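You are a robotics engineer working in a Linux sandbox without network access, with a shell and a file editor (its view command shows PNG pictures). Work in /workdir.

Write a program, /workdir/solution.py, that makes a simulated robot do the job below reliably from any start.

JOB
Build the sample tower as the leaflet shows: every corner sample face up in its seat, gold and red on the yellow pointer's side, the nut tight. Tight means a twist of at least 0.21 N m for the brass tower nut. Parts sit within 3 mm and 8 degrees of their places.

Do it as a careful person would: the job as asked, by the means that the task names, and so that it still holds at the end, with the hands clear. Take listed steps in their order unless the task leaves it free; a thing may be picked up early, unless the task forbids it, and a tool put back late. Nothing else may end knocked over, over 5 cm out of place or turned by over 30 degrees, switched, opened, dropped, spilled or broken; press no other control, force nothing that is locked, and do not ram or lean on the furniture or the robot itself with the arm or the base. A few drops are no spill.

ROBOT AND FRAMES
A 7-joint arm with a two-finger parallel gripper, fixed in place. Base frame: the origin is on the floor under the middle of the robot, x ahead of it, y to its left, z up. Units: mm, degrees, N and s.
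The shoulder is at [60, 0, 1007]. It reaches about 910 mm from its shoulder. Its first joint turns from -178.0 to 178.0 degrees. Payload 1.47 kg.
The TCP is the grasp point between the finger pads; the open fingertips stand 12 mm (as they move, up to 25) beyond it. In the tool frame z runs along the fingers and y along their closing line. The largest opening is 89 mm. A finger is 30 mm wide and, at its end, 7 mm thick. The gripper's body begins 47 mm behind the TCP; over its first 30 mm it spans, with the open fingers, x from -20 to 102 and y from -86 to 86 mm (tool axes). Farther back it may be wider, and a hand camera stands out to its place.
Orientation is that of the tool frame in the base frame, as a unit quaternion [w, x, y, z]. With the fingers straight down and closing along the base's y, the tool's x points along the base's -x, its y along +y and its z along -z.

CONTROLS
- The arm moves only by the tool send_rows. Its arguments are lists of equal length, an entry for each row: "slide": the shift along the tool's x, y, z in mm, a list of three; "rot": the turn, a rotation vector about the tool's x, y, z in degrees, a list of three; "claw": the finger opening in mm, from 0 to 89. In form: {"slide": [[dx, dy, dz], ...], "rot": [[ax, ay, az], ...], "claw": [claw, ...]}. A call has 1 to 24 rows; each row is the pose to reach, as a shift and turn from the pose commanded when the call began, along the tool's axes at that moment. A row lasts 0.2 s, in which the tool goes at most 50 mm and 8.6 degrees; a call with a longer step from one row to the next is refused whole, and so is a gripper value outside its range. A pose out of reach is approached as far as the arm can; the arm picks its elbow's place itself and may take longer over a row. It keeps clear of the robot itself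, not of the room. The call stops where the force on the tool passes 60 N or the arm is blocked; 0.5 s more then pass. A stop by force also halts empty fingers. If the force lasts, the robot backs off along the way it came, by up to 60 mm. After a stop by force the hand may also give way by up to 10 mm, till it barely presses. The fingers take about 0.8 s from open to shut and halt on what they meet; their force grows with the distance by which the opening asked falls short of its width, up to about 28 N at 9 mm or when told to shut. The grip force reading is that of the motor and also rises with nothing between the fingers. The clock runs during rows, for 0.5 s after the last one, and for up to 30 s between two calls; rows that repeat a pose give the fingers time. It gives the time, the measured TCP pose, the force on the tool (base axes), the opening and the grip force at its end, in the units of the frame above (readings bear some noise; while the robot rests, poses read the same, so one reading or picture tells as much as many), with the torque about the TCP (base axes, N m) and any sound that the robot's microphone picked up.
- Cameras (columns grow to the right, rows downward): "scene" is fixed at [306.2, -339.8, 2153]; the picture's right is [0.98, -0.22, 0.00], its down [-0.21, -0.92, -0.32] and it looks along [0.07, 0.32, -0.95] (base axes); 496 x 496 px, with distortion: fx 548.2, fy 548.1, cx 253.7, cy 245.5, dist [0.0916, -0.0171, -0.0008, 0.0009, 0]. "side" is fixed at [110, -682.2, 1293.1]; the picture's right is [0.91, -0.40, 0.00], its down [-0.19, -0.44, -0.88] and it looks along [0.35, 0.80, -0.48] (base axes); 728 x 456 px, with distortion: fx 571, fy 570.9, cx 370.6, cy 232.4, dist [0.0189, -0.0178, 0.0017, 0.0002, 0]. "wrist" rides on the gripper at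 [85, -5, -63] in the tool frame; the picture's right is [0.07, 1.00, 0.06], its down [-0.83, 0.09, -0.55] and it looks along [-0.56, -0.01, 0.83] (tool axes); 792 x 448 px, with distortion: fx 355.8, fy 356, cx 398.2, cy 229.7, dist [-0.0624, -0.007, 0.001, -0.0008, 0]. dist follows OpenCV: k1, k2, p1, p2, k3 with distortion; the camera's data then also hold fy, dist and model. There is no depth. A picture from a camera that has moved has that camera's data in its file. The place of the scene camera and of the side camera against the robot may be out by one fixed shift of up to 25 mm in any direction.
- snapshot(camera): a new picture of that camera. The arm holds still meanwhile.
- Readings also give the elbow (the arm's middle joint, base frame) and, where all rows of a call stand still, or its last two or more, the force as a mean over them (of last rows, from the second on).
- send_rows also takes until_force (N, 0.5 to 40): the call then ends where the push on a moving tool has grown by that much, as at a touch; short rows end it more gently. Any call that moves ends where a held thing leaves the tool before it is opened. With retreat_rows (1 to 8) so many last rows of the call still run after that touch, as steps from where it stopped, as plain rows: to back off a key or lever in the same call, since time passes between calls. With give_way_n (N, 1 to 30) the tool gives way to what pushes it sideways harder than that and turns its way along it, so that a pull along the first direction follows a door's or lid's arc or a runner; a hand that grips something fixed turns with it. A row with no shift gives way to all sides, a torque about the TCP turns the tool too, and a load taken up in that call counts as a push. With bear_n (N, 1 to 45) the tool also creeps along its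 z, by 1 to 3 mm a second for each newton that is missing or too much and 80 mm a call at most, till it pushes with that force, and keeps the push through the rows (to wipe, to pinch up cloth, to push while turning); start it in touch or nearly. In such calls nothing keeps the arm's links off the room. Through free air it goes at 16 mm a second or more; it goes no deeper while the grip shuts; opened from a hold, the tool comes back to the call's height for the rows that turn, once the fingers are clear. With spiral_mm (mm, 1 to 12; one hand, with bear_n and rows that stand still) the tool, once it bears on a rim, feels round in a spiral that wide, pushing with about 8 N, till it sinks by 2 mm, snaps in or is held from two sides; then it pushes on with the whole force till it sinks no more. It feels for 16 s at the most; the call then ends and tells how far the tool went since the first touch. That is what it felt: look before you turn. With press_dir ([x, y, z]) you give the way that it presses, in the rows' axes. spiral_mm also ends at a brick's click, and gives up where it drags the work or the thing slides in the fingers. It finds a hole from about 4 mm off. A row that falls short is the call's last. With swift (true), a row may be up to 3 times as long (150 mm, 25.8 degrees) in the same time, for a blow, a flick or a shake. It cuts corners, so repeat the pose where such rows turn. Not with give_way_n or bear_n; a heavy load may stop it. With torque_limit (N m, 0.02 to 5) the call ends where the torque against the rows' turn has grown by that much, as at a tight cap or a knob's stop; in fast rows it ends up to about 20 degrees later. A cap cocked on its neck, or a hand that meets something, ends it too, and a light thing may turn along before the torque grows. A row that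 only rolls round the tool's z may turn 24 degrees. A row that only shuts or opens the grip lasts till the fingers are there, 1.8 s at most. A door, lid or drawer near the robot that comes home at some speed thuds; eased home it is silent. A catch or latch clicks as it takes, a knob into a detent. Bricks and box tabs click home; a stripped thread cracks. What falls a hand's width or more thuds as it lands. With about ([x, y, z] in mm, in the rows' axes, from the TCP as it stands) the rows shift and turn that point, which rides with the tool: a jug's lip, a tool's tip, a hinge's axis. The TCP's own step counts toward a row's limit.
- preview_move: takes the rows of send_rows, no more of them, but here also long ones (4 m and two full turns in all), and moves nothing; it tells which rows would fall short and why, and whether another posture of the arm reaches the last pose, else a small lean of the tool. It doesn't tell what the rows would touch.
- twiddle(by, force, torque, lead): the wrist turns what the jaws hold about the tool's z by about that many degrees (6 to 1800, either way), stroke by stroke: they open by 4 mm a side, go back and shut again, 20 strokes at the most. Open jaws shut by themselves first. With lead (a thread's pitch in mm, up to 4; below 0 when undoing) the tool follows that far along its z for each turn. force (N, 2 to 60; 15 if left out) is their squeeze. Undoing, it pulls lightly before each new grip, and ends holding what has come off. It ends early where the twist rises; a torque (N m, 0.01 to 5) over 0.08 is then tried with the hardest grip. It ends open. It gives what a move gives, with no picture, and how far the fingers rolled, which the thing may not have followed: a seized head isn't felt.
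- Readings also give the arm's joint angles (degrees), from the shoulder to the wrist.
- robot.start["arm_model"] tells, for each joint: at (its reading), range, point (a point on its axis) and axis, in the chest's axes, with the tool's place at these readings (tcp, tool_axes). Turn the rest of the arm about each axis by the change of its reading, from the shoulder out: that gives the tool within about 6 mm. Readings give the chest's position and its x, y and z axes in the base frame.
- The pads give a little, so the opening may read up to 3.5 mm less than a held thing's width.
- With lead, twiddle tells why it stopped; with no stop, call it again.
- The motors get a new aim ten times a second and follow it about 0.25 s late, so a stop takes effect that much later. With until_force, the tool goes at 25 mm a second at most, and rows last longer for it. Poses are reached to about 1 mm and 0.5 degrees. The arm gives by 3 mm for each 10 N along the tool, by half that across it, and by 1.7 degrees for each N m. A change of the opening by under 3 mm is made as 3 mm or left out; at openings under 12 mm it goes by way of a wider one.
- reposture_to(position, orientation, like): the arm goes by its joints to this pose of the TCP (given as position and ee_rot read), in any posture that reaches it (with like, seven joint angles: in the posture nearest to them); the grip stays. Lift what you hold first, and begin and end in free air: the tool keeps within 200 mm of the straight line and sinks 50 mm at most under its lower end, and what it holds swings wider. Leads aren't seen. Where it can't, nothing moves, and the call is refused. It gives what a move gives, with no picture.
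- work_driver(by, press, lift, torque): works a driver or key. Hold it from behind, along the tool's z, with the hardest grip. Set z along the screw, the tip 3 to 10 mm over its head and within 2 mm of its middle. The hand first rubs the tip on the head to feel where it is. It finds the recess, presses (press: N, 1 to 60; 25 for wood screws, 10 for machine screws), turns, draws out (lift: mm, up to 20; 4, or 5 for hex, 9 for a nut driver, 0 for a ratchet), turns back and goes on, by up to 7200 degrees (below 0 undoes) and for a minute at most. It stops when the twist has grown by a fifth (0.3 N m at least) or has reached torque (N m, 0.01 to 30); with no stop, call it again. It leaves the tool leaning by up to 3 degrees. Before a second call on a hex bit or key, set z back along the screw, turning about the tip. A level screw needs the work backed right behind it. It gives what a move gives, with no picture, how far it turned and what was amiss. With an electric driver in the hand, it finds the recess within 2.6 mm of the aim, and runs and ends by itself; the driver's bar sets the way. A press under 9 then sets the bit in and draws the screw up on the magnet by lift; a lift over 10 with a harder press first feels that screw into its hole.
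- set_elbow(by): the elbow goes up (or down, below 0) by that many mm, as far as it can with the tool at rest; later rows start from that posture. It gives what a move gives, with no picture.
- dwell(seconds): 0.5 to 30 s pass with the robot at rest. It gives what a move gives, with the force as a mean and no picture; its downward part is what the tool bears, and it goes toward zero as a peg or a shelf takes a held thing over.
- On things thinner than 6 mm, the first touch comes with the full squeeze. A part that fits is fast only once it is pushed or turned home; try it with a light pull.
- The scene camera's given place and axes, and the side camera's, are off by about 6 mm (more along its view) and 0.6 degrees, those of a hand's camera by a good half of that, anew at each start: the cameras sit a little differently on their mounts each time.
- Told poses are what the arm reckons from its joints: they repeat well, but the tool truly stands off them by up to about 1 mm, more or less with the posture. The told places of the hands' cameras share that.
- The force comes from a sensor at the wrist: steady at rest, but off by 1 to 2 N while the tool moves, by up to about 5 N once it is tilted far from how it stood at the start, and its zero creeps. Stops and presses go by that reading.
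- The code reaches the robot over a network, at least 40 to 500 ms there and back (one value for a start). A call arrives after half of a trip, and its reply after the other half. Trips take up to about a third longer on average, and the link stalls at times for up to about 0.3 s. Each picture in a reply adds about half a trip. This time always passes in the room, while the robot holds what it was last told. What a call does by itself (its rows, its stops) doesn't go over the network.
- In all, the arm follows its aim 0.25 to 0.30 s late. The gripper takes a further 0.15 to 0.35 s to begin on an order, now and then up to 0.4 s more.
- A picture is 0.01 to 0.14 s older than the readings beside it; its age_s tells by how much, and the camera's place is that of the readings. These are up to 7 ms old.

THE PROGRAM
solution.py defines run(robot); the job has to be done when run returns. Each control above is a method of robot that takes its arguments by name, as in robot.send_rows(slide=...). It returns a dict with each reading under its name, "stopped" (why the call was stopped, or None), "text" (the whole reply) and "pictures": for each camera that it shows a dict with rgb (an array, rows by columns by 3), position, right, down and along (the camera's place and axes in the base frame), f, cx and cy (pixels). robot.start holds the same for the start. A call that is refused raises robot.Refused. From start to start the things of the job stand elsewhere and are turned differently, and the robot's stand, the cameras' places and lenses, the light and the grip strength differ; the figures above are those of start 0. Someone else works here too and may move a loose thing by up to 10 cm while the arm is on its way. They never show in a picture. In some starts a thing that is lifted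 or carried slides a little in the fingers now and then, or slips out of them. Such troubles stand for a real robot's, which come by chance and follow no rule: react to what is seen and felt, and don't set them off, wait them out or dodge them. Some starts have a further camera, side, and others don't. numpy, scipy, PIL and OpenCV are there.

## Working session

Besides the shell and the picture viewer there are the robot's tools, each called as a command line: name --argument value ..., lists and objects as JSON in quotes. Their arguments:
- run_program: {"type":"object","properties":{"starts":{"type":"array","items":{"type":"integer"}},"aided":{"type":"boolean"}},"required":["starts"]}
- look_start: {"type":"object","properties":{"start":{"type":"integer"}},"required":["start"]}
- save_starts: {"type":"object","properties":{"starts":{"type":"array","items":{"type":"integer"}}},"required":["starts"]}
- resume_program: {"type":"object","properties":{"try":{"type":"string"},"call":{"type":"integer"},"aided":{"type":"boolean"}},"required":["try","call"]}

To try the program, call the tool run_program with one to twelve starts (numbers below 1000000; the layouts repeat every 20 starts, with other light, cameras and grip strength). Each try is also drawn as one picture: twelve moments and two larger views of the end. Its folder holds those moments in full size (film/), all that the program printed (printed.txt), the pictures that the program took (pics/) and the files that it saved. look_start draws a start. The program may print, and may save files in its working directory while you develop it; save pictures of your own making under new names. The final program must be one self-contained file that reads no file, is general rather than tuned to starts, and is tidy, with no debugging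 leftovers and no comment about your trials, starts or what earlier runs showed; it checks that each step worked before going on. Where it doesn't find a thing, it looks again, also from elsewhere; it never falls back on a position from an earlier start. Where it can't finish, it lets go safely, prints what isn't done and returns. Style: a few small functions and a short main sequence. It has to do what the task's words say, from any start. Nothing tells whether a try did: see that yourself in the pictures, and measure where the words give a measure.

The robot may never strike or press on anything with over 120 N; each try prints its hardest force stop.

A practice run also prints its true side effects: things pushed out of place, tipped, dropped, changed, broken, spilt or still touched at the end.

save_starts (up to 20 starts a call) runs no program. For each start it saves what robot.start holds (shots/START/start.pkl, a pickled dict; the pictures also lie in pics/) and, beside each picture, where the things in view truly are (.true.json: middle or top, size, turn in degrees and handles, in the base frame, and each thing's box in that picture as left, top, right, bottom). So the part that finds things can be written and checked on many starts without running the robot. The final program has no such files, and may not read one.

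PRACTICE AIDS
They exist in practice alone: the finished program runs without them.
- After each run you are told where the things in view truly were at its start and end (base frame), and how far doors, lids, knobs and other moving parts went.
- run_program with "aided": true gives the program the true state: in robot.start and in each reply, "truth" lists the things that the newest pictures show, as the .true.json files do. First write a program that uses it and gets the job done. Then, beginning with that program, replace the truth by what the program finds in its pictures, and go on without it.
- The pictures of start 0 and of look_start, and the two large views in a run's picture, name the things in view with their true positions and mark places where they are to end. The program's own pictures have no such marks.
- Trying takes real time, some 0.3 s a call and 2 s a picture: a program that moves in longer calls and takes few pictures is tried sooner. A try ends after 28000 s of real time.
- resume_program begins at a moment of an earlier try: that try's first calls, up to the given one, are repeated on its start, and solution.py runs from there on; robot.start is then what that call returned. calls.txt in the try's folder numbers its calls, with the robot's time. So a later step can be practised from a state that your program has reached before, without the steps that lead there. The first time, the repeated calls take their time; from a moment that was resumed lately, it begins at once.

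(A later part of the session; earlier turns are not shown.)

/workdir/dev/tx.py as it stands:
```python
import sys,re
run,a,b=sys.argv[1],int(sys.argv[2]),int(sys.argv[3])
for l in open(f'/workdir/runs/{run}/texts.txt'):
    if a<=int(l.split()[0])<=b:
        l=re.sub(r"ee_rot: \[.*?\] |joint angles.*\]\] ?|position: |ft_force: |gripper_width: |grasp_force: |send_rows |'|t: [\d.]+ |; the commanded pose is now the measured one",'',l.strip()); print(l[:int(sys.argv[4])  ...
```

run_program --starts '[200,201,203,204,205,208,212,214,215,216,217,218]'

```text
start 200: the program ran to its end; ended at 1411 s after 617 calls; force stops 0; side effects: none; picture: runs/029_start200/film.png
truly, at the start (base frame, mm): tower foot middle [438.0, 200.0, 839.0], turned -83.0 degrees; black sleeve middle [199.0, 603.0, 764.0], turned -172.0 degrees; large tier middle [432.0, 577.0, 764.0], turned -173.0 degrees; large gold corner sample middle [446.0, 13.0, 761.0], turned -21.0 degrees; large red corner sample middle [589.0, 95.0, 761.0], turned -135.0 degrees; large blue corner sample middle [362.0, -15.0, 761.0], turned -25.0 degrees; large white corner sample middle [525.0, 53.0, 761.0], turned -31.0 degrees; black sleeve middle [179.0, 507.0, 764.0], turned 48.0 degrees; medium tier middle [276.0, 345.0, 764.0], turned -160.0 degrees; medium gold corner sample middle [632.0, -72.0, 761.0], turned -80.0 degrees; medium red corner sample middle [406.0, -124.0, 761.0], turned -28.0 degrees; medium blue corner sample middle [535.0, -75.0, 761.0], turned 174.0 degrees; medium white corner sample middle [473.0, -84.0, 761.0], turned -27.0 degrees; black sleeve middle [247.0, 457.0, 764.0], turned -169.0 degrees; small tier middle [449.0, 380.0, 764.0], turned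 8.0 degrees; small gold corner sample middle [562.0, -212.0, 760.0], turned -103.0 degrees
truly, at the end (base frame, mm): tower foot middle [438.0, 201.0, 839.0], turned -83.0 degrees; black sleeve middle [452.0, 203.0, 772.0], turned 106.0 degrees; large tier middle [452.0, 202.0, 795.0], turned -173.0 degrees; large gold corner sample middle [403.0, 241.0, 798.0], turned -83.0 degrees; large red corner sample middle [415.0, 153.0, 798.0], turned 8.0 degrees; large blue corner sample middle [502.0, 164.0, 798.0], turned 97.0 degrees; large white corner sample middle [490.0, 252.0, 798.0], turned -173.0 degrees; black sleeve middle [453.0, 202.0, 818.0], turned -3.0 degrees; medium tier middle [452.0, 203.0, 841.0], turned -173.0 degrees; medium gold corner sample middle [413.0, 233.0, 843.0], turned -83.0 degrees; medium red corner sample middle [422.0, 163.0, 843.0], turned 7.0 degrees; medium blue corner sample middle [492.0, 172.0, 843.0], turned 97.0 degrees; medium white corner sample middle [483.0, 241.0, 843.0], turned -174.0 degrees; black sleeve middle [453.0, 202.0, 864.0], turned 156.0 degrees; small tier middle [453.0, 202.0, 886.0], turned 7.0 degrees; small gold corner sample middle [423.0, 226.0, 888.0], turned -83.0 degrees
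! 113.50 sleeve : the sleeve is no longer where it was [243. 462. 822.] 38.00 @49
! not in place @286
The tower is built and the nut is tight.
wall 1347 cpu 93

start 201: the program ran to its end; ended at 1285 s after 590 calls; force stops 0; side effects: none; picture: runs/029_start201/film.png
truly, at the start (base frame, mm): tower foot middle [418.0, 158.0, 838.0], turned -63.0 degrees; black sleeve middle [198.0, 588.0, 759.0], turned -118.0 degrees; large tier middle [434.0, 528.0, 759.0], turned 85.0 degrees; large gold corner sample middle [388.0, -37.0, 757.0], turned 152.0 degrees; large red corner sample middle [581.0, 34.0, 757.0], turned 1.0 degrees; large blue corner sample middle [487.0, 17.0, 757.0], turned -56.0 degrees; large white corner sample middle [303.0, -8.0, 757.0], turned 146.0 degrees; black sleeve middle [208.0, 524.0, 759.0], turned 36.0 degrees; medium tier middle [267.0, 357.0, 759.0], turned 98.0 degrees; medium gold corner sample middle [357.0, -131.0, 756.0], turned -39.0 degrees; medium red corner sample middle [557.0, -78.0, 756.0], turned 8.0 degrees; medium blue corner sample middle [501.0, -139.0, 756.0], turned -51.0 degrees; medium white corner sample middle [427.0, -123.0, 756.0], turned -39.0 degrees; black sleeve middle [205.0, 466.0, 759.0], turned 122.0 degrees; small tier middle [434.0, 353.0, 759.0], turned 155.0 degrees; small gold corner sample middle [451.0, -202.0, 756.0], turned -71.0 degrees
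truly, at the end (base frame, mm): tower foot middle [418.0, 158.0, 838.0], turned -63.0 degrees; black sleeve middle [431.0, 165.0, 769.0], turned -168.0 degrees; large tier middle [431.0, 165.0, 793.0], turned 27.0 degrees; large gold corner sample middle [369.0, 184.0, 796.0], turned -63.0 degrees; large red corner sample middle [411.0, 103.0, 796.0], turned 28.0 degrees; large blue corner sample middle [493.0, 145.0, 796.0], turned 118.0 degrees; large white corner sample middle [450.0, 226.0, 796.0], turned -153.0 degrees; black sleeve middle [431.0, 165.0, 816.0], turned -14.0 degrees; medium tier middle [431.0, 165.0, 840.0], turned 27.0 degrees; medium gold corner sample middle [381.0, 181.0, 843.0], turned -63.0 degrees; medium red corner sample middle [415.0, 115.0, 843.0], turned 27.0 degrees; medium blue corner sample middle [480.0, 148.0, 843.0], turned 117.0 degrees; medium white corner sample middle [447.0, 214.0, 843.0], turned -152.0 degrees; black sleeve middle [431.0, 164.0, 864.0], turned 73.0 degrees; small tier middle [431.0, 165.0, 888.0], turned 118.0 degrees; small gold corner sample middle [392.0, 176.0, 890.0], turned -63.0 degrees
! 420.00 sleeve : the sleeve is no longer where it was [203. 471. 818.] 39.60 @206
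The tower is built and the nut is tight.
wall 1264 cpu 80

start 203: the program ran to its end; ended at 1268 s after 569 calls; force stops 0; side effects: none; picture: runs/029_start203/film.png
truly, at the start (base frame, mm): tower foot middle [522.0, 67.0, 838.0], turned 65.0 degrees; black sleeve middle [530.0, 496.0, 765.0], turned 94.0 degrees; large tier middle [707.0, 397.0, 765.0], turned -43.0 degrees; large gold corner sample middle [456.0, -112.0, 762.0], turned -54.0 degrees; large red corner sample middle [640.0, -169.0, 760.0], turned 28.0 degrees; large blue corner sample middle [526.0, -124.0, 762.0], turned -53.0 degrees; large white corner sample middle [348.0, -85.0, 762.0], turned 109.0 degrees; black sleeve middle [468.0, 431.0, 765.0], turned 177.0 degrees; medium tier middle [471.0, 270.0, 765.0], turned 169.0 degrees; medium gold corner sample middle [341.0, -229.0, 762.0], turned -40.0 degrees; medium red corner sample middle [470.0, -267.0, 762.0], turned 129.0 degrees; medium blue corner sample middle [428.0, -236.0, 762.0], turned -55.0 degrees; medium white corner sample middle [552.0, -306.0, 762.0], turned -131.0 degrees; black sleeve middle [434.0, 391.0, 765.0], turned -81.0 degrees; small tier middle [609.0, 252.0, 765.0], turned 78.0 degrees; small gold corner sample middle [260.0, -331.0, 758.0], turned 80.0 degrees
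truly, at the end (base frame, mm): tower foot middle [522.0, 67.0, 838.0], turned 65.0 degrees; black sleeve middle [510.0, 72.0, 773.0], turned 56.0 degrees; large tier middle [510.0, 73.0, 795.0], turned -25.0 degrees; large gold corner sample middle [531.0, 16.0, 798.0], turned 65.0 degrees; large red corner sample middle [567.0, 94.0, 798.0], turned 155.0 degrees; large blue corner sample middle [489.0, 131.0, 798.0], turned -115.0 degrees; large white corner sample middle [452.0, 52.0, 798.0], turned -26.0 degrees; black sleeve middle [510.0, 73.0, 818.0], turned 136.0 degrees; medium tier middle [510.0, 73.0, 840.0], turned 156.0 degrees; medium gold corner sample middle [526.0, 27.0, 842.0], turned 66.0 degrees; medium red corner sample middle [556.0, 91.0, 842.0], turned 156.0 degrees; medium blue corner sample middle [492.0, 119.0, 842.0], turned -114.0 degrees; medium white corner sample middle [464.0, 55.0, 842.0], turned -24.0 degrees; black sleeve middle [510.0, 74.0, 863.0], turned -121.0 degrees; small tier middle [510.0, 73.0, 885.0], turned -25.0 degrees; small gold corner sample middle [524.0, 36.0, 889.0], turned 65.0 degrees
! 884.00 small red sample : the small red sample is no longer where it was [ 528. -414.  820.] 55.60 @445
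! not there small red sample [ 516.2 -407.8  760.1] @460
The tower is built and the nut is tight.
wall 1237 cpu 81

start 204: the program ran to its end; ended at 2529 s after 1030 calls; force stops 0; side effects: none; picture: runs/029_start204/film.png
truly, at the start (base frame, mm): tower foot middle [563.0, 198.0, 841.0], turned -75.0 degrees; black sleeve middle [322.0, 646.0, 760.0], turned -179.0 degrees; large tier middle [498.0, 596.0, 768.0], turned -108.0 degrees; large gold corner sample middle [545.0, 19.0, 767.0], turned -57.0 degrees; large red corner sample middle [739.0, 38.0, 766.0], turned 10.0 degrees; large blue corner sample middle [445.0, 1.0, 767.0], turned 133.0 degrees; large white corner sample middle [634.0, 14.0, 767.0], turned -51.0 degrees; black sleeve middle [350.0, 532.0, 768.0], turned -65.0 degrees; medium tier middle [387.0, 328.0, 768.0], turned -26.0 degrees; medium gold corner sample middle [688.0, -108.0, 766.0], turned 161.0 degrees; medium red corner sample middle [455.0, -95.0, 766.0], turned -158.0 degrees; medium blue corner sample middle [547.0, -99.0, 766.0], turned -54.0 degrees; medium white corner sample middle [615.0, -71.0, 766.0], turned -7.0 degrees; black sleeve middle [500.0, 413.0, 768.0], turned 122.0 degrees; small tier middle [590.0, 395.0, 768.0], turned -160.0 degrees; small gold corner sample middle [478.0, -177.0, 766.0], turned -39.0 degrees
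truly, at the end (base frame, mm): tower foot middle [563.0, 199.0, 841.0], turned -75.0 degrees; black sleeve middle [576.0, 202.0, 865.0], turned 38.0 degrees; large tier middle [576.0, 202.0, 798.0], turned -166.0 degrees; large gold corner sample middle [524.0, 233.0, 801.0], turned -76.0 degrees; large red corner sample middle [546.0, 151.0, 801.0], turned 12.0 degrees; large blue corner sample middle [628.0, 172.0, 801.0], turned 104.0 degrees; large white corner sample middle [607.0, 254.0, 801.0], turned -165.0 degrees; black sleeve middle [576.0, 202.0, 821.0], turned -109.0 degrees; medium tier middle [576.0, 203.0, 843.0], turned -75.0 degrees; medium gold corner sample middle [535.0, 227.0, 845.0], turned -75.0 degrees; medium red corner sample middle [552.0, 161.0, 845.0], turned 15.0 degrees; medium blue corner sample middle [619.0, 179.0, 845.0], turned 105.0 degrees; medium white corner sample middle [601.0, 245.0, 845.0], turned -165.0 degrees; black sleeve middle [575.0, 203.0, 776.0], turned 61.0 degrees; small tier middle [576.0, 202.0, 887.0], turned -163.0 degrees; small gold corner sample middle [542.0, 220.0, 889.0], turned -71.0 degrees
! overview for large gold sample @163
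! not there medium white sample [685.3 540.3 765.1] @262
! overview for medium white sample @262
! overview for medium blue sample @308
! weak sleeve at [322.7 633.9 758.7] tilt 90.00 0.67 @410
! overview for sleeve @410
! overview for sleeve @455
! not there sleeve [311.5 231.4 767.5] @503
The tower is built and the nut is tight.
wall 2523 cpu 484

start 205: the program ran to its end; ended at 1492 s after 698 calls; force stops 0; side effects: none; picture: runs/029_start205/film.png
truly, at the start (base frame, mm): tower foot middle [582.0, 289.0, 838.0], turned -64.0 degrees; black sleeve middle [325.0, 696.0, 755.0], turned -38.0 degrees; large tier middle [583.0, 658.0, 763.0], turned 101.0 degrees; large gold corner sample middle [515.0, 98.0, 761.0], turned -37.0 degrees; large red corner sample middle [714.0, 102.0, 757.0], turned -73.0 degrees; large blue corner sample middle [556.0, 80.0, 761.0], turned 142.0 degrees; large white corner sample middle [435.0, 61.0, 761.0], turned -147.0 degrees; black sleeve middle [331.0, 610.0, 763.0], turned -135.0 degrees; medium tier middle [435.0, 443.0, 763.0], turned -65.0 degrees; medium gold corner sample middle [446.0, -62.0, 760.0], turned 131.0 degrees; medium red corner sample middle [605.0, 1.0, 760.0], turned -27.0 degrees; medium blue corner sample middle [520.0, -35.0, 760.0], turned 132.0 degrees; medium white corner sample middle [688.0, -14.0, 760.0], turned -63.0 degrees; black sleeve middle [380.0, 540.0, 763.0], turned 152.0 degrees; small tier middle [656.0, 492.0, 763.0], turned 16.0 degrees; small gold corner sample middle [542.0, -137.0, 760.0], turned -162.0 degrees
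truly, at the end (base frame, mm): tower foot middle [582.0, 289.0, 838.0], turned -64.0 degrees; black sleeve middle [595.0, 295.0, 817.0], turned -72.0 degrees; large tier middle [594.0, 295.0, 794.0], turned 26.0 degrees; large gold corner sample middle [537.0, 315.0, 797.0], turned -64.0 degrees; large red corner sample middle [574.0, 236.0, 797.0], turned 26.0 degrees; large blue corner sample middle [652.0, 275.0, 797.0], turned 116.0 degrees; large white corner sample middle [614.0, 353.0, 797.0], turned -154.0 degrees; black sleeve middle [594.0, 295.0, 862.0], turned -173.0 degrees; medium tier middle [594.0, 295.0, 840.0], turned -64.0 degrees; medium gold corner sample middle [548.0, 311.0, 842.0], turned -64.0 degrees; medium red corner sample middle [578.0, 248.0, 842.0], turned 26.0 degrees; medium blue corner sample middle [641.0, 279.0, 842.0], turned 117.0 degrees; medium white corner sample middle [610.0, 342.0, 842.0], turned -154.0 degrees; black sleeve middle [594.0, 296.0, 772.0], turned 73.0 degrees; small tier middle [594.0, 295.0, 885.0], turned -63.0 degrees; small gold corner sample middle [557.0, 307.0, 887.0], turned -62.0 degrees
! regrasp large tier 0.00 0.00 [582.  618.2 751.5] [ 0.  0. 38.] @75
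! 172.10 large tier : the large tier was not lifted [571. 657. 825.] 0.00 @81
! regrasp large tier 0.00 0.00 [582.  618.2 751.5] [ 0.  0. 38.] @99
! 816.40 small tier : the arm did not get where it should (stopped in row 5: the held thing  [651. 480. 984.] 0.00 @417
! 908.60 small white sample : the small white sample was not lifted [ 718. -115.  820.] 29.30 @468
! regrasp small white sample 180.00 180.00 [582.  -29.8 766.5] [ 0.  0. 38.] @485
! regrasp small white sample 180.00 90.00 [558.  -22.3 772.3] [ 0.  0. 38.] @500
! regrasp small white sample 90.00 0.00 [558.  -29.8 751.5] [ 0.  0. 38.] @516
The tower is built and the nut is tight.
wall 1467 cpu 91

start 208: the program ran to its end; ended at 1410 s after 632 calls; force stops 0; side effects: none; picture: runs/029_start208/film.png
truly, at the start (base frame, mm): tower foot middle [588.0, 164.0, 833.0], turned -119.0 degrees; black sleeve middle [491.0, 570.0, 755.0], turned 87.0 degrees; large tier middle [691.0, 507.0, 755.0], turned 89.0 degrees; large gold corner sample middle [425.0, -7.0, 753.0], turned 126.0 degrees; large red corner sample middle [736.0, -19.0, 750.0], turned 11.0 degrees; large blue corner sample middle [616.0, -32.0, 753.0], turned 163.0 degrees; large white corner sample middle [538.0, -33.0, 753.0], turned -37.0 degrees; black sleeve middle [511.0, 449.0, 755.0], turned -64.0 degrees; medium tier middle [521.0, 353.0, 755.0], turned 0.0 degrees; medium gold corner sample middle [645.0, -206.0, 752.0], turned -138.0 degrees; medium red corner sample middle [487.0, -128.0, 752.0], turned 128.0 degrees; medium blue corner sample middle [582.0, -134.0, 752.0], turned -12.0 degrees; medium white corner sample middle [421.0, -131.0, 752.0], turned 96.0 degrees; black sleeve middle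 [510.0, 518.0, 755.0], turned -5.0 degrees; small tier middle [713.0, 341.0, 755.0], turned 95.0 degrees; small gold corner sample middle [382.0, -246.0, 752.0], turned 72.0 degrees
truly, at the end (base frame, mm): tower foot middle [588.0, 165.0, 833.0], turned -119.0 degrees; black sleeve middle [601.0, 158.0, 764.0], turned 45.0 degrees; large tier middle [601.0, 158.0, 788.0], turned 61.0 degrees; large gold corner sample middle [583.0, 219.0, 791.0], turned -119.0 degrees; large red corner sample middle [538.0, 140.0, 791.0], turned -29.0 degrees; large blue corner sample middle [619.0, 97.0, 791.0], turned 61.0 degrees; large white corner sample middle [663.0, 176.0, 791.0], turned 151.0 degrees; black sleeve middle [601.0, 157.0, 859.0], turned -94.0 degrees; medium tier middle [601.0, 158.0, 835.0], turned -28.0 degrees; medium gold corner sample middle [586.0, 207.0, 837.0], turned -119.0 degrees; medium red corner sample middle [551.0, 142.0, 837.0], turned -28.0 degrees; medium blue corner sample middle [616.0, 108.0, 837.0], turned 63.0 degrees; medium white corner sample middle [650.0, 173.0, 837.0], turned 153.0 degrees; black sleeve middle [601.0, 157.0, 811.0], turned -50.0 degrees; small tier middle [601.0, 157.0, 882.0], turned 62.0 degrees; small gold corner sample middle [588.0, 196.0, 884.0], turned -118.0 degrees
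! 256.60 large white sample : the arm did not get where it should (stopped in row 1: the held thing  [523. -51. 807.] 58.00 @110
! 306.60 large white sample : the large white sample was not lifted [525. -57. 806.] 6.90 @137
The tower is built and the nut is tight.
wall 1359 cpu 100

start 212: the program ran to its end; ended at 1287 s after 578 calls; force stops 0; side effects: none; picture: runs/029_start212/film.png
truly, at the start (base frame, mm): tower foot middle [530.0, 19.0, 840.0], turned -74.0 degrees; black sleeve middle [382.0, 452.0, 761.0], turned 5.0 degrees; large tier middle [614.0, 373.0, 761.0], turned 75.0 degrees; large gold corner sample middle [453.0, -148.0, 759.0], turned 98.0 degrees; large red corner sample middle [556.0, -167.0, 759.0], turned -10.0 degrees; large blue corner sample middle [333.0, -117.0, 759.0], turned 104.0 degrees; large white corner sample middle [401.0, -130.0, 759.0], turned 109.0 degrees; black sleeve middle [402.0, 427.0, 761.0], turned 112.0 degrees; medium tier middle [412.0, 235.0, 761.0], turned 89.0 degrees; medium gold corner sample middle [466.0, -256.0, 758.0], turned -52.0 degrees; medium red corner sample middle [324.0, -186.0, 758.0], turned 61.0 degrees; medium blue corner sample middle [387.0, -252.0, 758.0], turned -66.0 degrees; medium white corner sample middle [525.0, -304.0, 758.0], turned -37.0 degrees; black sleeve middle [371.0, 388.0, 761.0], turned -105.0 degrees; small tier middle [603.0, 198.0, 761.0], turned 67.0 degrees; small gold corner sample middle [493.0, -384.0, 758.0], turned -67.0 degrees
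truly, at the end (base frame, mm): tower foot middle [530.0, 19.0, 840.0], turned -74.0 degrees; black sleeve middle [545.0, 23.0, 770.0], turned 16.0 degrees; large tier middle [544.0, 22.0, 794.0], turned 107.0 degrees; large gold corner sample middle [488.0, 53.0, 797.0], turned -74.0 degrees; large red corner sample middle [514.0, -35.0, 797.0], turned 17.0 degrees; large blue corner sample middle [601.0, -7.0, 797.0], turned 107.0 degrees; large white corner sample middle [575.0, 79.0, 797.0], turned -163.0 degrees; black sleeve middle [544.0, 24.0, 818.0], turned 69.0 degrees; medium tier middle [544.0, 23.0, 842.0], turned 17.0 degrees; medium gold corner sample middle [499.0, 48.0, 844.0], turned -74.0 degrees; medium red corner sample middle [520.0, -23.0, 844.0], turned 17.0 degrees; medium blue corner sample middle [590.0, -2.0, 844.0], turned 107.0 degrees; medium white corner sample middle [569.0, 68.0, 844.0], turned -162.0 degrees; black sleeve middle [545.0, 23.0, 865.0], turned -163.0 degrees; small tier middle [544.0, 23.0, 889.0], turned 18.0 degrees; small gold corner sample middle [508.0, 42.0, 891.0], turned -72.0 degrees
! 141.00 sleeve : the sleeve slipped out [546.  17. 876.] 10.00 @62
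! overview for medium blue sample @271
The tower is built and the nut is tight.
wall 1245 cpu 86

start 214: the program ran to its end; ended at 1545 s after 601 calls; force stops 0; side effects: none; picture: runs/029_start214/film.png
truly, at the start (base frame, mm): tower foot middle [482.0, 39.0, 826.0], turned -81.0 degrees; black sleeve middle [286.0, 473.0, 742.0], turned 94.0 degrees; large tier middle [534.0, 433.0, 752.0], turned -80.0 degrees; large gold corner sample middle [422.0, -137.0, 749.0], turned 124.0 degrees; large red corner sample middle [600.0, -73.0, 749.0], turned -26.0 degrees; large blue corner sample middle [366.0, -150.0, 749.0], turned -82.0 degrees; large white corner sample middle [517.0, -146.0, 749.0], turned -79.0 degrees; black sleeve middle [350.0, 418.0, 752.0], turned -29.0 degrees; medium tier middle [384.0, 249.0, 752.0], turned -85.0 degrees; medium gold corner sample middle [360.0, -240.0, 748.0], turned -162.0 degrees; medium red corner sample middle [453.0, -253.0, 748.0], turned -53.0 degrees; medium blue corner sample middle [528.0, -248.0, 748.0], turned -42.0 degrees; medium white corner sample middle [587.0, -234.0, 748.0], turned 18.0 degrees; black sleeve middle [316.0, 384.0, 752.0], turned -21.0 degrees; small tier middle [539.0, 226.0, 752.0], turned -117.0 degrees; small gold corner sample middle [326.0, -388.0, 745.0], turned -86.0 degrees
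truly, at the end (base frame, mm): tower foot middle [482.0, 39.0, 826.0], turned -81.0 degrees; black sleeve middle [496.0, 42.0, 805.0], turned 13.0 degrees; large tier middle [496.0, 41.0, 782.0], turned -80.0 degrees; large gold corner sample middle [445.0, 76.0, 785.0], turned -81.0 degrees; large red corner sample middle [460.0, -9.0, 785.0], turned 10.0 degrees; large blue corner sample middle [546.0, 5.0, 785.0], turned 100.0 degrees; large white corner sample middle [532.0, 91.0, 785.0], turned -170.0 degrees; black sleeve middle [496.0, 41.0, 851.0], turned -79.0 degrees; medium tier middle [496.0, 41.0, 828.0], turned -80.0 degrees; medium gold corner sample middle [456.0, 70.0, 830.0], turned -80.0 degrees; medium red corner sample middle [467.0, 0.0, 830.0], turned 10.0 degrees; medium blue corner sample middle [536.0, 13.0, 830.0], turned 100.0 degrees; medium white corner sample middle [525.0, 81.0, 830.0], turned -170.0 degrees; black sleeve middle [496.0, 40.0, 759.0], turned -72.0 degrees; small tier middle [496.0, 41.0, 873.0], turned -174.0 degrees; small gold corner sample middle [465.0, 65.0, 875.0], turned -83.0 degrees
! 464.20 large gold sample : the large gold sample is no longer where it was [ 436. -156.  805.] 82.80 @188
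! not there large gold sample [ 422.7 -137.6  748.4] @203
The tower is built and the nut is tight.
wall 1379 cpu 90

start 215: the program ran to its end; ended at 1837 s after 834 calls; force stops 0; side effects: none; picture: runs/029_start215/film.png
truly, at the start (base frame, mm): tower foot middle [577.0, 267.0, 842.0], turned -92.0 degrees; black sleeve middle [280.0, 639.0, 766.0], turned 142.0 degrees; large tier middle [507.0, 645.0, 766.0], turned -163.0 degrees; large gold corner sample middle [532.0, 76.0, 763.0], turned -30.0 degrees; large red corner sample middle [711.0, 110.0, 762.0], turned -130.0 degrees; large blue corner sample middle [595.0, 97.0, 763.0], turned -15.0 degrees; large white corner sample middle [466.0, 59.0, 763.0], turned -30.0 degrees; black sleeve middle [289.0, 559.0, 766.0], turned 176.0 degrees; medium tier middle [387.0, 430.0, 766.0], turned -70.0 degrees; medium gold corner sample middle [697.0, -26.0, 763.0], turned -75.0 degrees; medium red corner sample middle [563.0, -34.0, 763.0], turned -30.0 degrees; medium blue corner sample middle [620.0, 3.0, 763.0], turned -5.0 degrees; medium white corner sample middle [496.0, -47.0, 763.0], turned -9.0 degrees; black sleeve middle [293.0, 495.0, 766.0], turned -160.0 degrees; small tier middle [581.0, 463.0, 766.0], turned 121.0 degrees; small gold corner sample middle [487.0, -181.0, 762.0], turned 84.0 degrees
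truly, at the end (base frame, mm): tower foot middle [578.0, 267.0, 842.0], turned -92.0 degrees; black sleeve middle [592.0, 267.0, 775.0], turned 65.0 degrees; large tier middle [592.0, 267.0, 798.0], turned 177.0 degrees; large gold corner sample middle [550.0, 313.0, 801.0], turned -93.0 degrees; large red corner sample middle [545.0, 225.0, 801.0], turned -3.0 degrees; large blue corner sample middle [634.0, 220.0, 801.0], turned 88.0 degrees; large white corner sample middle [638.0, 308.0, 801.0], turned 177.0 degrees; black sleeve middle [591.0, 267.0, 821.0], turned 138.0 degrees; medium tier middle [592.0, 267.0, 844.0], turned -92.0 degrees; medium gold corner sample middle [558.0, 304.0, 846.0], turned -92.0 degrees; medium red corner sample middle [555.0, 233.0, 846.0], turned -1.0 degrees; medium blue corner sample middle [626.0, 231.0, 846.0], turned 88.0 degrees; medium white corner sample middle [628.0, 301.0, 846.0], turned 178.0 degrees; black sleeve middle [592.0, 267.0, 867.0], turned 155.0 degrees; small tier middle [592.0, 267.0, 890.0], turned 88.0 degrees; small gold corner sample middle [565.0, 295.0, 892.0], turned -92.0 degrees
! 183.30 large tier : the large tier is no longer where it was [507. 638. 830.] 38.70 @80
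! weak large white sample at [466.   58.9 755.3] tilt 0.00 0.68 @120
! overview for large white sample @120
! not there large white sample [747.1 482.6 782.1] @141
! not there large white sample [751.8 529.1 762.9] @167
! overview for large white sample @167
! not there large white sample [717.1 641.7 763.8] @186
! not there large white sample [749.8 534.5 762.9] @210
The tower is built and the nut is tight.
wall 1589 cpu 164

start 216: the program ran to its end; ended at 1372 s after 597 calls; force stops 0; side effects: none; picture: runs/029_start216/film.png
truly, at the start (base frame, mm): tower foot middle [472.0, 335.0, 832.0], turned 16.0 degrees; black sleeve middle [244.0, 762.0, 759.0], turned -139.0 degrees; large tier middle [464.0, 752.0, 759.0], turned -112.0 degrees; large gold corner sample middle [529.0, 156.0, 756.0], turned 134.0 degrees; large red corner sample middle [619.0, 231.0, 756.0], turned -103.0 degrees; large blue corner sample middle [380.0, 121.0, 756.0], turned -171.0 degrees; large white corner sample middle [448.0, 137.0, 756.0], turned 129.0 degrees; black sleeve middle [244.0, 675.0, 759.0], turned -42.0 degrees; medium tier middle [307.0, 537.0, 759.0], turned -94.0 degrees; medium gold corner sample middle [435.0, 26.0, 755.0], turned 112.0 degrees; medium red corner sample middle [508.0, 50.0, 755.0], turned -8.0 degrees; medium blue corner sample middle [556.0, 58.0, 755.0], turned 178.0 degrees; medium white corner sample middle [625.0, 92.0, 755.0], turned -178.0 degrees; black sleeve middle [406.0, 518.0, 759.0], turned 92.0 degrees; small tier middle [496.0, 567.0, 759.0], turned -97.0 degrees; small gold corner sample middle [418.0, -87.0, 755.0], turned 76.0 degrees
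truly, at the end (base frame, mm): tower foot middle [471.0, 334.0, 832.0], turned 17.0 degrees; black sleeve middle [466.0, 348.0, 766.0], turned -164.0 degrees; large tier middle [467.0, 347.0, 789.0], turned -75.0 degrees; large gold corner sample middle [437.0, 295.0, 791.0], turned 16.0 degrees; large red corner sample middle [520.0, 317.0, 792.0], turned 106.0 degrees; large blue corner sample middle [497.0, 400.0, 792.0], turned -164.0 degrees; large white corner sample middle [414.0, 377.0, 792.0], turned -75.0 degrees; black sleeve middle [467.0, 347.0, 811.0], turned -73.0 degrees; medium tier middle [467.0, 347.0, 833.0], turned -164.0 degrees; medium gold corner sample middle [443.0, 304.0, 836.0], turned 16.0 degrees; medium red corner sample middle [510.0, 323.0, 836.0], turned 106.0 degrees; medium blue corner sample middle [491.0, 389.0, 836.0], turned -164.0 degrees; medium white corner sample middle [424.0, 371.0, 836.0], turned -75.0 degrees; black sleeve middle [467.0, 346.0, 856.0], turned 80.0 degrees; small tier middle [467.0, 347.0, 878.0], turned -164.0 degrees; small gold corner sample middle [449.0, 313.0, 880.0], turned 16.0 degrees
! regrasp large tier 0.00 0.00 [462.  738.  747.4] [ 0.  0. 38.] @80
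! 296.00 large white sample : the fingers did not close on the large white sample [464. 153. 773.] 22.40 @126
The tower is built and the nut is tight.
wall 1393 cpu 102

start 217: the program ran to its end; ended at 2550 s after 1258 calls; force stops 1, the hardest at 60 N; side effects: none; picture: runs/029_start217/film.png
truly, at the start (base frame, mm): tower foot middle [578.0, 98.0, 844.0], turned -108.0 degrees; black sleeve middle [481.0, 572.0, 757.0], turned 63.0 degrees; large tier middle [689.0, 466.0, 766.0], turned 1.0 degrees; large gold corner sample middle [517.0, -87.0, 763.0], turned -59.0 degrees; large red corner sample middle [638.0, -111.0, 763.0], turned 119.0 degrees; large blue corner sample middle [432.0, -39.0, 763.0], turned 63.0 degrees; large white corner sample middle [598.0, -97.0, 763.0], turned -63.0 degrees; black sleeve middle [493.0, 464.0, 766.0], turned 35.0 degrees; medium tier middle [509.0, 295.0, 766.0], turned 83.0 degrees; medium gold corner sample middle [481.0, -222.0, 762.0], turned -61.0 degrees; medium red corner sample middle [633.0, -245.0, 762.0], turned -136.0 degrees; medium blue corner sample middle [554.0, -216.0, 762.0], turned -108.0 degrees; medium white corner sample middle [402.0, -178.0, 762.0], turned -35.0 degrees; black sleeve middle [474.0, 396.0, 766.0], turned -132.0 degrees; small tier middle [733.0, 248.0, 766.0], turned -63.0 degrees; small gold corner sample middle [606.0, -322.0, 762.0], turned 122.0 degrees
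truly, at the end (base frame, mm): tower foot middle [578.0, 98.0, 844.0], turned -108.0 degrees; black sleeve middle [593.0, 94.0, 822.0], turned 28.0 degrees; large tier middle [592.0, 94.0, 799.0], turned -21.0 degrees; large gold corner sample middle [566.0, 153.0, 802.0], turned -110.0 degrees; large red corner sample middle [534.0, 68.0, 802.0], turned -20.0 degrees; large blue corner sample middle [618.0, 36.0, 801.0], turned 69.0 degrees; large white corner sample middle [651.0, 120.0, 801.0], turned 159.0 degrees; black sleeve middle [592.0, 94.0, 870.0], turned 1.0 degrees; medium tier middle [592.0, 94.0, 846.0], turned 70.0 degrees; medium gold corner sample middle [571.0, 141.0, 849.0], turned -111.0 degrees; medium red corner sample middle [545.0, 72.0, 848.0], turned -20.0 degrees; medium blue corner sample middle [614.0, 47.0, 848.0], turned 70.0 degrees; medium white corner sample middle [639.0, 115.0, 848.0], turned 160.0 degrees; black sleeve middle [593.0, 95.0, 775.0], turned -149.0 degrees; small tier middle [592.0, 94.0, 894.0], turned -108.0 degrees; small gold corner sample middle [574.0, 130.0, 897.0], turned -110.0 degrees
! not in place @608
! overview for nut @613
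! not there nut [610.8  75.8 890.8] @644
! overview for nut @663
! not there nut [1029.9  209.5  765. ] @683
! 1416.40 nut : the nut was not found [683. 226. 900.] 88.80 @706
! overview for nut @719
! not there nut [616.2  79.2 895.2] @749
Stopped: the nut could not be put in its place
Not done: nut, tightening the nut
wall 1923 cpu 150

start 218: the program ran to its end; ended at 1548 s after 608 calls; force stops 0; side effects: none; picture: runs/029_start218/film.png
truly, at the start (base frame, mm): tower foot middle [448.0, 163.0, 837.0], turned 72.0 degrees; black sleeve middle [178.0, 507.0, 762.0], turned -143.0 degrees; large tier middle [412.0, 551.0, 762.0], turned 77.0 degrees; large gold corner sample middle [403.0, -9.0, 759.0], turned -43.0 degrees; large red corner sample middle [566.0, -76.0, 759.0], turned 82.0 degrees; large blue corner sample middle [298.0, -68.0, 759.0], turned 150.0 degrees; large white corner sample middle [479.0, -34.0, 759.0], turned -88.0 degrees; black sleeve middle [295.0, 441.0, 762.0], turned -143.0 degrees; medium tier middle [267.0, 322.0, 762.0], turned 100.0 degrees; medium gold corner sample middle [576.0, -192.0, 758.0], turned -102.0 degrees; medium red corner sample middle [485.0, -115.0, 758.0], turned 118.0 degrees; medium blue corner sample middle [401.0, -143.0, 758.0], turned 131.0 degrees; medium white corner sample middle [352.0, -149.0, 758.0], turned -37.0 degrees; black sleeve middle [247.0, 415.0, 762.0], turned -66.0 degrees; small tier middle [466.0, 352.0, 762.0], turned 12.0 degrees; small gold corner sample middle [413.0, -279.0, 758.0], turned 131.0 degrees
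truly, at the end (base frame, mm): tower foot middle [447.0, 163.0, 837.0], turned 72.0 degrees; black sleeve middle [434.0, 168.0, 861.0], turned 157.0 degrees; large tier middle [434.0, 167.0, 793.0], turned -18.0 degrees; large gold corner sample middle [462.0, 111.0, 795.0], turned 72.0 degrees; large red corner sample middle [489.0, 195.0, 795.0], turned 162.0 degrees; large blue corner sample middle [406.0, 223.0, 795.0], turned -109.0 degrees; large white corner sample middle [378.0, 140.0, 795.0], turned -18.0 degrees; black sleeve middle [434.0, 167.0, 816.0], turned -177.0 degrees; medium tier middle [434.0, 167.0, 838.0], turned 72.0 degrees; medium gold corner sample middle [457.0, 121.0, 841.0], turned 72.0 degrees; medium red corner sample middle [479.0, 189.0, 841.0], turned 161.0 degrees; medium blue corner sample middle [412.0, 211.0, 841.0], turned -107.0 degrees; medium white corner sample middle [390.0, 144.0, 841.0], turned -20.0 degrees; black sleeve middle [434.0, 167.0, 770.0], turned -98.0 degrees; small tier middle [434.0, 167.0, 884.0], turned -19.0 degrees; small gold corner sample middle [451.0, 132.0, 886.0], turned 71.0 degrees
! 154.70 sleeve : the arm did not get where it should (stopped in row 6: the held thing  [300. 427. 850.] 0.00 @60
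! not in place @465
The tower is built and the nut is tight.
wall 1424 cpu 91
```

```bash
cd /workdir; grep -n "" runs/029_start217/trace.txt | sed -n '/header at/,$p' | cut -c1-190 | head -70
```

```text
262:header at [551.2 497.9 754.1] tilt 0.00 0.89 @500
263:  plan 0.18 21.46 inf @500
264:  pre [0.6 0.1 0.2 0.  0.  0. ] 0.92 room 30.00 #192 @502
265:  down None [ 0.5 -0.2 -1.   0.1 -0.1  0. ] [ 28.  66.  37.  53. -35.  71. -59.] @503
266:  route [  0   0   0   0   0   0  45 182 182 182 182 182 182] 0.00 5 @505
267:  inhand [ 0.2  0.3 -0.5 -0.2  0.2 -0.1] 0.91 21.50 #193 @507
268:  rod [-0.1  0.4  0. ] 0.77 #194 @507
269:  lower False [ 0.2  0.3 -0.6  0.2 -0.1 -0.2] [ 0.   0.2 -0.2] @508
270:  lower True [ 0.1  0.   0.4 -0.2  0.2 -0.2] [-0.3  0.4  0.7] @509
271:  tower [ 0.1  0.1 -0.1  0.   0.  -0.1] 0.84 0.84 #196 @516
272:  CHECK [ 0.5  0.4  1.1  0.5 -0.2  0.1] 0.90 0.50 #197 @516
273: inspect [615.8 337.3 762.8] 1 / 1 #199 @521
274:nut at [616.1 336.5 754.2] tilt 0.00 0.88 @521
275:  plan 0.03 30.69 inf @521
276:  pre [ 0.1 -0.1 -0.2  0.   0.   0. ] 0.74 room 30.00 #200 @524
277:  down None [-0.2 -0.4 -0.3  0.1  0.4  0.2] [  3.  56.  42.  77. -39.  61.  21.] @525
278:  route [  0   0 181 181 181 181 181 181 181] 0.00 5 @527
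279:  inhand [ 0.1 -1.8 -1.1  0.   0.3 -0. ] 0.66 31.10 #201 @529
280:  rod [ 0.2 -0.  -0. ] 0.80 #202 @529
281:  lower False [ 0.5 -0.3 -0.7 -0.1  0.2  0.2] [ 0.1  0.4 -0.9] @530
282:  lower True [-0.2 -1.1  9.9 -0.3  0.4 -0.3] [-2.3 -0.5 -1.3] @531
283:  twiddle 150.00 the grip shut on nothing [595.   91.  967.8] [0.  0.1 0. ] @532
284:  twiddle 0.00 the jaws are shut, and hold nothing [595.   91.  967.8] [-0.1  0.4 -0.2] @533
285:  turned [ 0.3 -1.1 -0.   0.   0.   2.1] 0.57 @535
286:  tighten 0.30 6.58 None [ 0.5  0.4 -0.3 -0.4  0.1  9.9] [-3.1  0.5  6. ] 0.05 7.00 @539
287:  turned [ 0.1  0.1  0.1  0.   0.  -0.1] 0.54 @542
288:  tighten 0.30 6.70 None [ 0.6  0.6  0.2 -0.3  0.1 10.1] [-1.2 -2.6  6.2] 0.11 7.80 @546
289:  turned [ 0.3  1.  -0.3  0.   0.   0.1] 0.61 @549
290:  tighten 0.30 6.76 None [ 0.7 -0.4 -0.4 -0.4 -0.2  9.8] [-3.9 -1.   6.6] 0.08 7.80 @553
291:  turned [-0.4 -0.4 -0.2  0.   0.  -0.1] 0.54 @556
292:  tighten 0.30 6.91 None [ 0.5  0.  -0.  -0.2  0.2 10.1] [-2.6 -0.4  6.5] 0.06 7.00 @560
293:  turned [ 0.3 -0.1 -0.1  0.   0.  -0.3] 0.61 @563
294:  tighten 0.30 7.18 None [ 0.7  0.2  0.9 -0.2  0.2  9.6] [-1.8 -2.6  6.1] 0.12 7.80 @567
295:  turned [-0.1  0.   0.1  0.   0.   0.1] 0.58 @570
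296:  tighten 0.30 7.25 None [-0.  -0.3 -0.2 -0.2  0.5  9.7] [-3.1 -2.3  8. ] 0.08 7.80 @574
297:  turned [ 0.2 -0.1 -0.3  0.   0.   0.2] 0.63 @577
298:  tighten 0.30 7.42 None [ 0.  -0.2  0.4 -0.3  0.1  9.6] [-4.1 -0.1  7.6] 0.02 7.00 @581
299:  turned [-0.1  0.4  0.4  0.   0.  -0.1] 0.56 @584
300:  tighten 0.30 7.52 None [ 0.6 -0.  -0.3  0.2  0.2  9.8] [-1.2  1.9  7.2] 0.12 7.00 @588
301:  turned [-0.  -0.1 -0.1  0.   0.   0. ] 0.57 @591
302:  tighten 0.30 7.55 None [ 0.6 -0.2  0.3  0.3  0.5  9.8] [-3.6 -0.9  8. ] 0.08 7.80 @595
303:  turned [-0.  -0.1  0.1  0.   0.  -0.1] 0.58 @598
304:  tighten 0.30 7.68 None [ 0.3 -0.   0.7  0.4  0.3  9.9] [-4.3 -1.1  7.6] 0.05 7.00 @602
305:  tower [-0.5  0.3 -0.   0.   0.   0.2] 0.59 0.62 #204 @608
306:  CHECK [ 2.2 -1.3  5.7 -0.2  0.7 -0. ] 0.29 0.50 #205 @608
307:! not in place @608
308: inspect [590.3  92.  944.6] 0 / 1 #207 @613
309:! overview for nut @613
310: inspect [592.2  63.7 892.4] 1 / 1 #209 @640
311: inspect [610.8  75.8 890.8] 1 / 1 #211 @644
312:! not there nut [610.8  75.8 890.8] @644
313: inspect [503.8 189.1 754.9] 0 / 1 #213 @651
314: inspect [553.8 -30.4 754.9] 0 / 1 #215 @657
315: inspect [718.9 122.7 754.9] 0 / 1 #217 @663
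316:! overview for nut @663
317: inspect [1029.9  209.5  765. ] 1 / 1 #217 @683
318:! not there nut [1029.9  209.5  765. ] @683
319: inspect [592.2 123.7 892.4] 0 / 1 #219 @689
320: inspect [465.4  64.9 754.9] 0 / 1 #221 @695
321: inspect [680.6  -1.5 754.9] 0 / 1 #223 @701
322: inspect [630.5 218.  754.9] 0 / 1 #225 @706
323:Trouble with the nut: the nut was not found
324:! 1416.40 nut : the nut was not found [683. 226. 900.] 88.80 @706
325:  tower [-0.   0.2  0.1  0.   0.  -0.3] 0.52 0.66 #227 @715
326:  CHECK [ 0.6 -2.9  1.9  0.1  0.3  0. ] 0.40 0.68 #228 @715
327: @715
328: inspect [589.2  93.9 940.9] 0 / 1 #230 @719
329:! overview for nut @719
330: inspect [592.1  63.5 892.5] 1 / 1 #232 @744
331: inspect [616.2  79.2 895.2] 1 / 1 #234 @749
```

View /workdir/runs/029_start217/film.png

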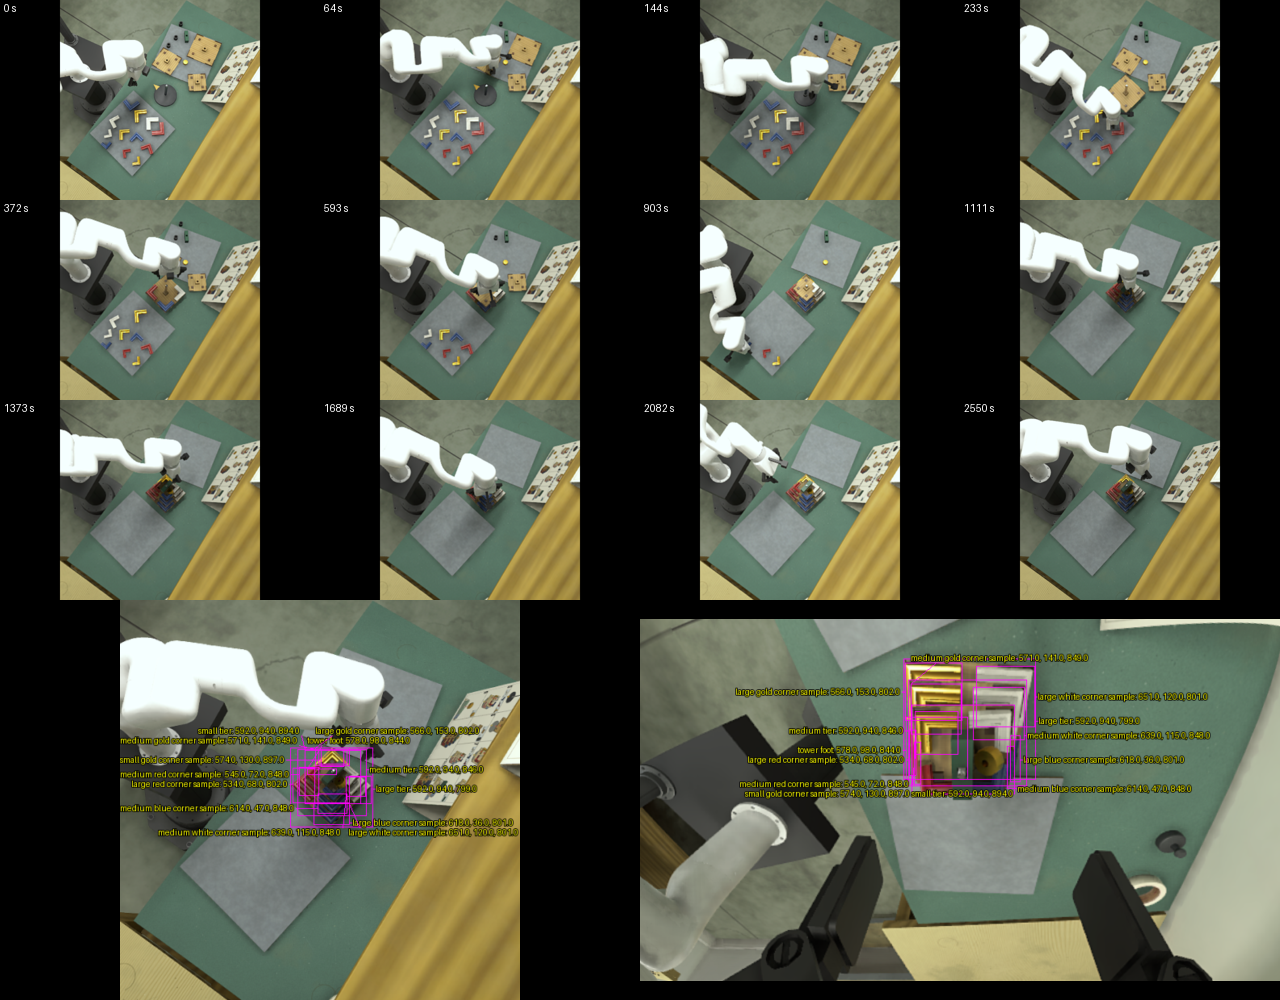

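```bash
cd /workdir && cat dev/show.py; python3 dev/show.py 029_start217 201c 207c 209c 211c; python3 dev/tx.py 029_start217 529 533 | cut -c1-420; grep -n "force" runs/029_start217/texts.txt | grep -i "60\|passed" | grep "stopped" | grep -v "grew\|grown" | cut -c1-300 | head -3; grep "^!" runs/029_start217/trace.txt | tail -22 | cut -c1-150
```

```text
exec(open('dev/common.py').read())
import functools
@functools.cache
def picmap(run):
    calls=[int(l.split()[0]) for l in open(f'runs/{run}/calls.txt') if 'snapshot' in l]
    pics=sorted(glob.glob(f'runs/{run}/pics/*_wrist.png'),key=lambda p:int(p.split('/')[-1].split('_')[0]))
    n=len(open(f'runs/{run}/calls.txt').readlines()); own=int(open(f'runs/{run}/texts.txt').readlines()[-1].split()[0])
    own+=next(k for k,l in enumerate(open(f'runs/{run}/calls.txt').readlines()[::-1]) if 'snapshot' not in l)
    return dict(zip([c-n+own for c in calls[::-1]],pics[::-1]))
class Lazy(View):
    def rgb(s): return cv2.imread(picmap(s.run)[s.call])[:,:,::-1].astype(np.float32)
def load(run):
    L,s=pickle.load(open(f'runs/{run}/log.pkl','rb')); kit=make_kit(s); out=[]
    for tag,d,th in L:
        v=Lazy.__new__(Lazy); v.__dict__.update(d); v.run=run
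        if v.rgb is None: del v.__dict__['rgb']
        else: v.rgb=v.rgb.astype(np.float32)
        out.append((tag,v,[Thing(kit[n],P) for n,P in th]))
    return out,kit
def table(run):
    t=Table.__new__(Table); t.__dict__.update(pickle.load(open(f'runs/{run}/table.pkl','rb'))); return t
if __name__=='__main__':
    ims=[]
    for a in sys.argv[1:]:
        if '_' in a: L,kit=load(a); continue
        tag,v,th=L[int(a.rstrip('cn'))]; im=sq(draw(v,screens_of(th) if a[-1]!='n' else [],crop=a.endswith('c')),560); cv2.putText(im,f'{a} {tag}',(5,18),0,.6,(0,0,255),2); ims.append(im)
    if ims: mont(ims,min(3,len(ims)),'v/a.png')
    else: print(' '.join(f'{i}:{t}' for i,(t,_,_) in enumerate(L)))
530 {claw: 1, until_force: 5} | [592.9, 94.8, 974.0] [0.1, 0.4, -0.9] torque: [-0.05, 0.01, -0.01] 31.1 27.9 stops so far: 1, the hardest at 60 N
531 {claw: 1, until_force: 5} | [592.1, 94.3, 970.4] [-2.3, -0.5, -1.3] torque: [-0.08, 0.06, 0.0] 31.1 28.1 stops so far: 1, the hardest at 60 N stopped in row 1: the force on the tool chan
532 twiddle {by: 1800, force: 8, torque: 0.07, lead: 1.5} | [595.0, 91.0, 967.8] [0.0, 0.1, 0.0] mean force: [0.02, 0.23, -0.11] torque: [-0.02, 0.0, 0.0] 0.0 20.7 stops so far: 1, the harde
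533 twiddle {by: 1800, force: 8, torque: 0.07, lead: 1.5} | [595.0, 91.0, 967.8] [-0.1, 0.4, -0.2] mean force: [0.04, 0.25, -0.13] torque: [-0.07, -0.02, -0.01] 0.0 19.8 stops so far: 1, the
36:60 send_rows {'claw': 5, 'until_force': 6} | t: 133.8 position: [589.2, 87.4, 795.0] ee_rot: [0.247, -0.558, 0.772, 0.178] ft_force: [0.4, -0.7, 0.5] torque: [0.13, 0.12, 0.12] gripper_width: 25.5 grasp_force: 28.2 joint angles: [-48.8, 36.7, 51.4, 124.1, 16.8, 23.4, 87.5] elbow: [223.0, -124.0, 
56:87 send_rows {'claw': 3} | t: 200.3 position: [589.3, 86.5, 823.3] ee_rot: [0.242, -0.562, 0.771, 0.179] ft_force: [-0.3, -0.9, -0.9] mean force: [-0.34, -0.92, 1.62] torque: [0.12, 0.11, 0.13] gripper_width: 26.6 grasp_force: 0.6 joint angles: [2.1, 21.1, -2.6, 119.8, 55.9, 42.7, 63.9] elbow: [2
167:238 send_rows {'claw': 3, 'until_force': 6} | t: 511.5 position: [594.5, 100.8, 892.7] ee_rot: [0.168, 0.791, 0.534, -0.247] ft_force: [1.2, 0.9, -0.6] torque: [-0.05, -0.01, -0.01] gripper_width: 25.5 grasp_force: 27.4 joint angles: [18.4, 37.6, 4.4, 78.1, -26.8, 90.5, -39.5] elbow: [268.0, 74.
! not there nut [608.2  73.2 891.9] @848
! overview for nut @867
! 1837.40 nut : the nut was not found [684. 225. 899.] 88.80 @909
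! weak nut at [602.9  72.4 879.4] tilt 9.17 0.66 @927
! overview for nut @927
! not there nut [557.5  79.  898.7] @957
! overview for nut @976
! not there nut [1030.6  209.1  765.8] @995
! not there nut [602.7  71.2 886.8] @1022
! 2071.80 nut : the nut was not found [572.  65. 998.] 88.80 @1022
! not there nut [610.4  72.3 891.9] @1041
! overview for nut @1041
! not there nut [560.3  75.4 897.6] @1070
! overview for nut @1089
! not there nut [562.1  86.7 891.2] @1119
! not there nut [608.3  62.1 898. ] @1123
! 2307.40 nut : the nut was not found [683. 225. 899.] 88.80 @1140
! not there nut [621.7 108.3 892.8] @1158
! not there nut [571.9 111.4 892.6] @1162
! overview for nut @1162
! overview for nut @1206
! 2526.40 nut : the nut was not found [684. 225. 899.] 88.80 @1249
```

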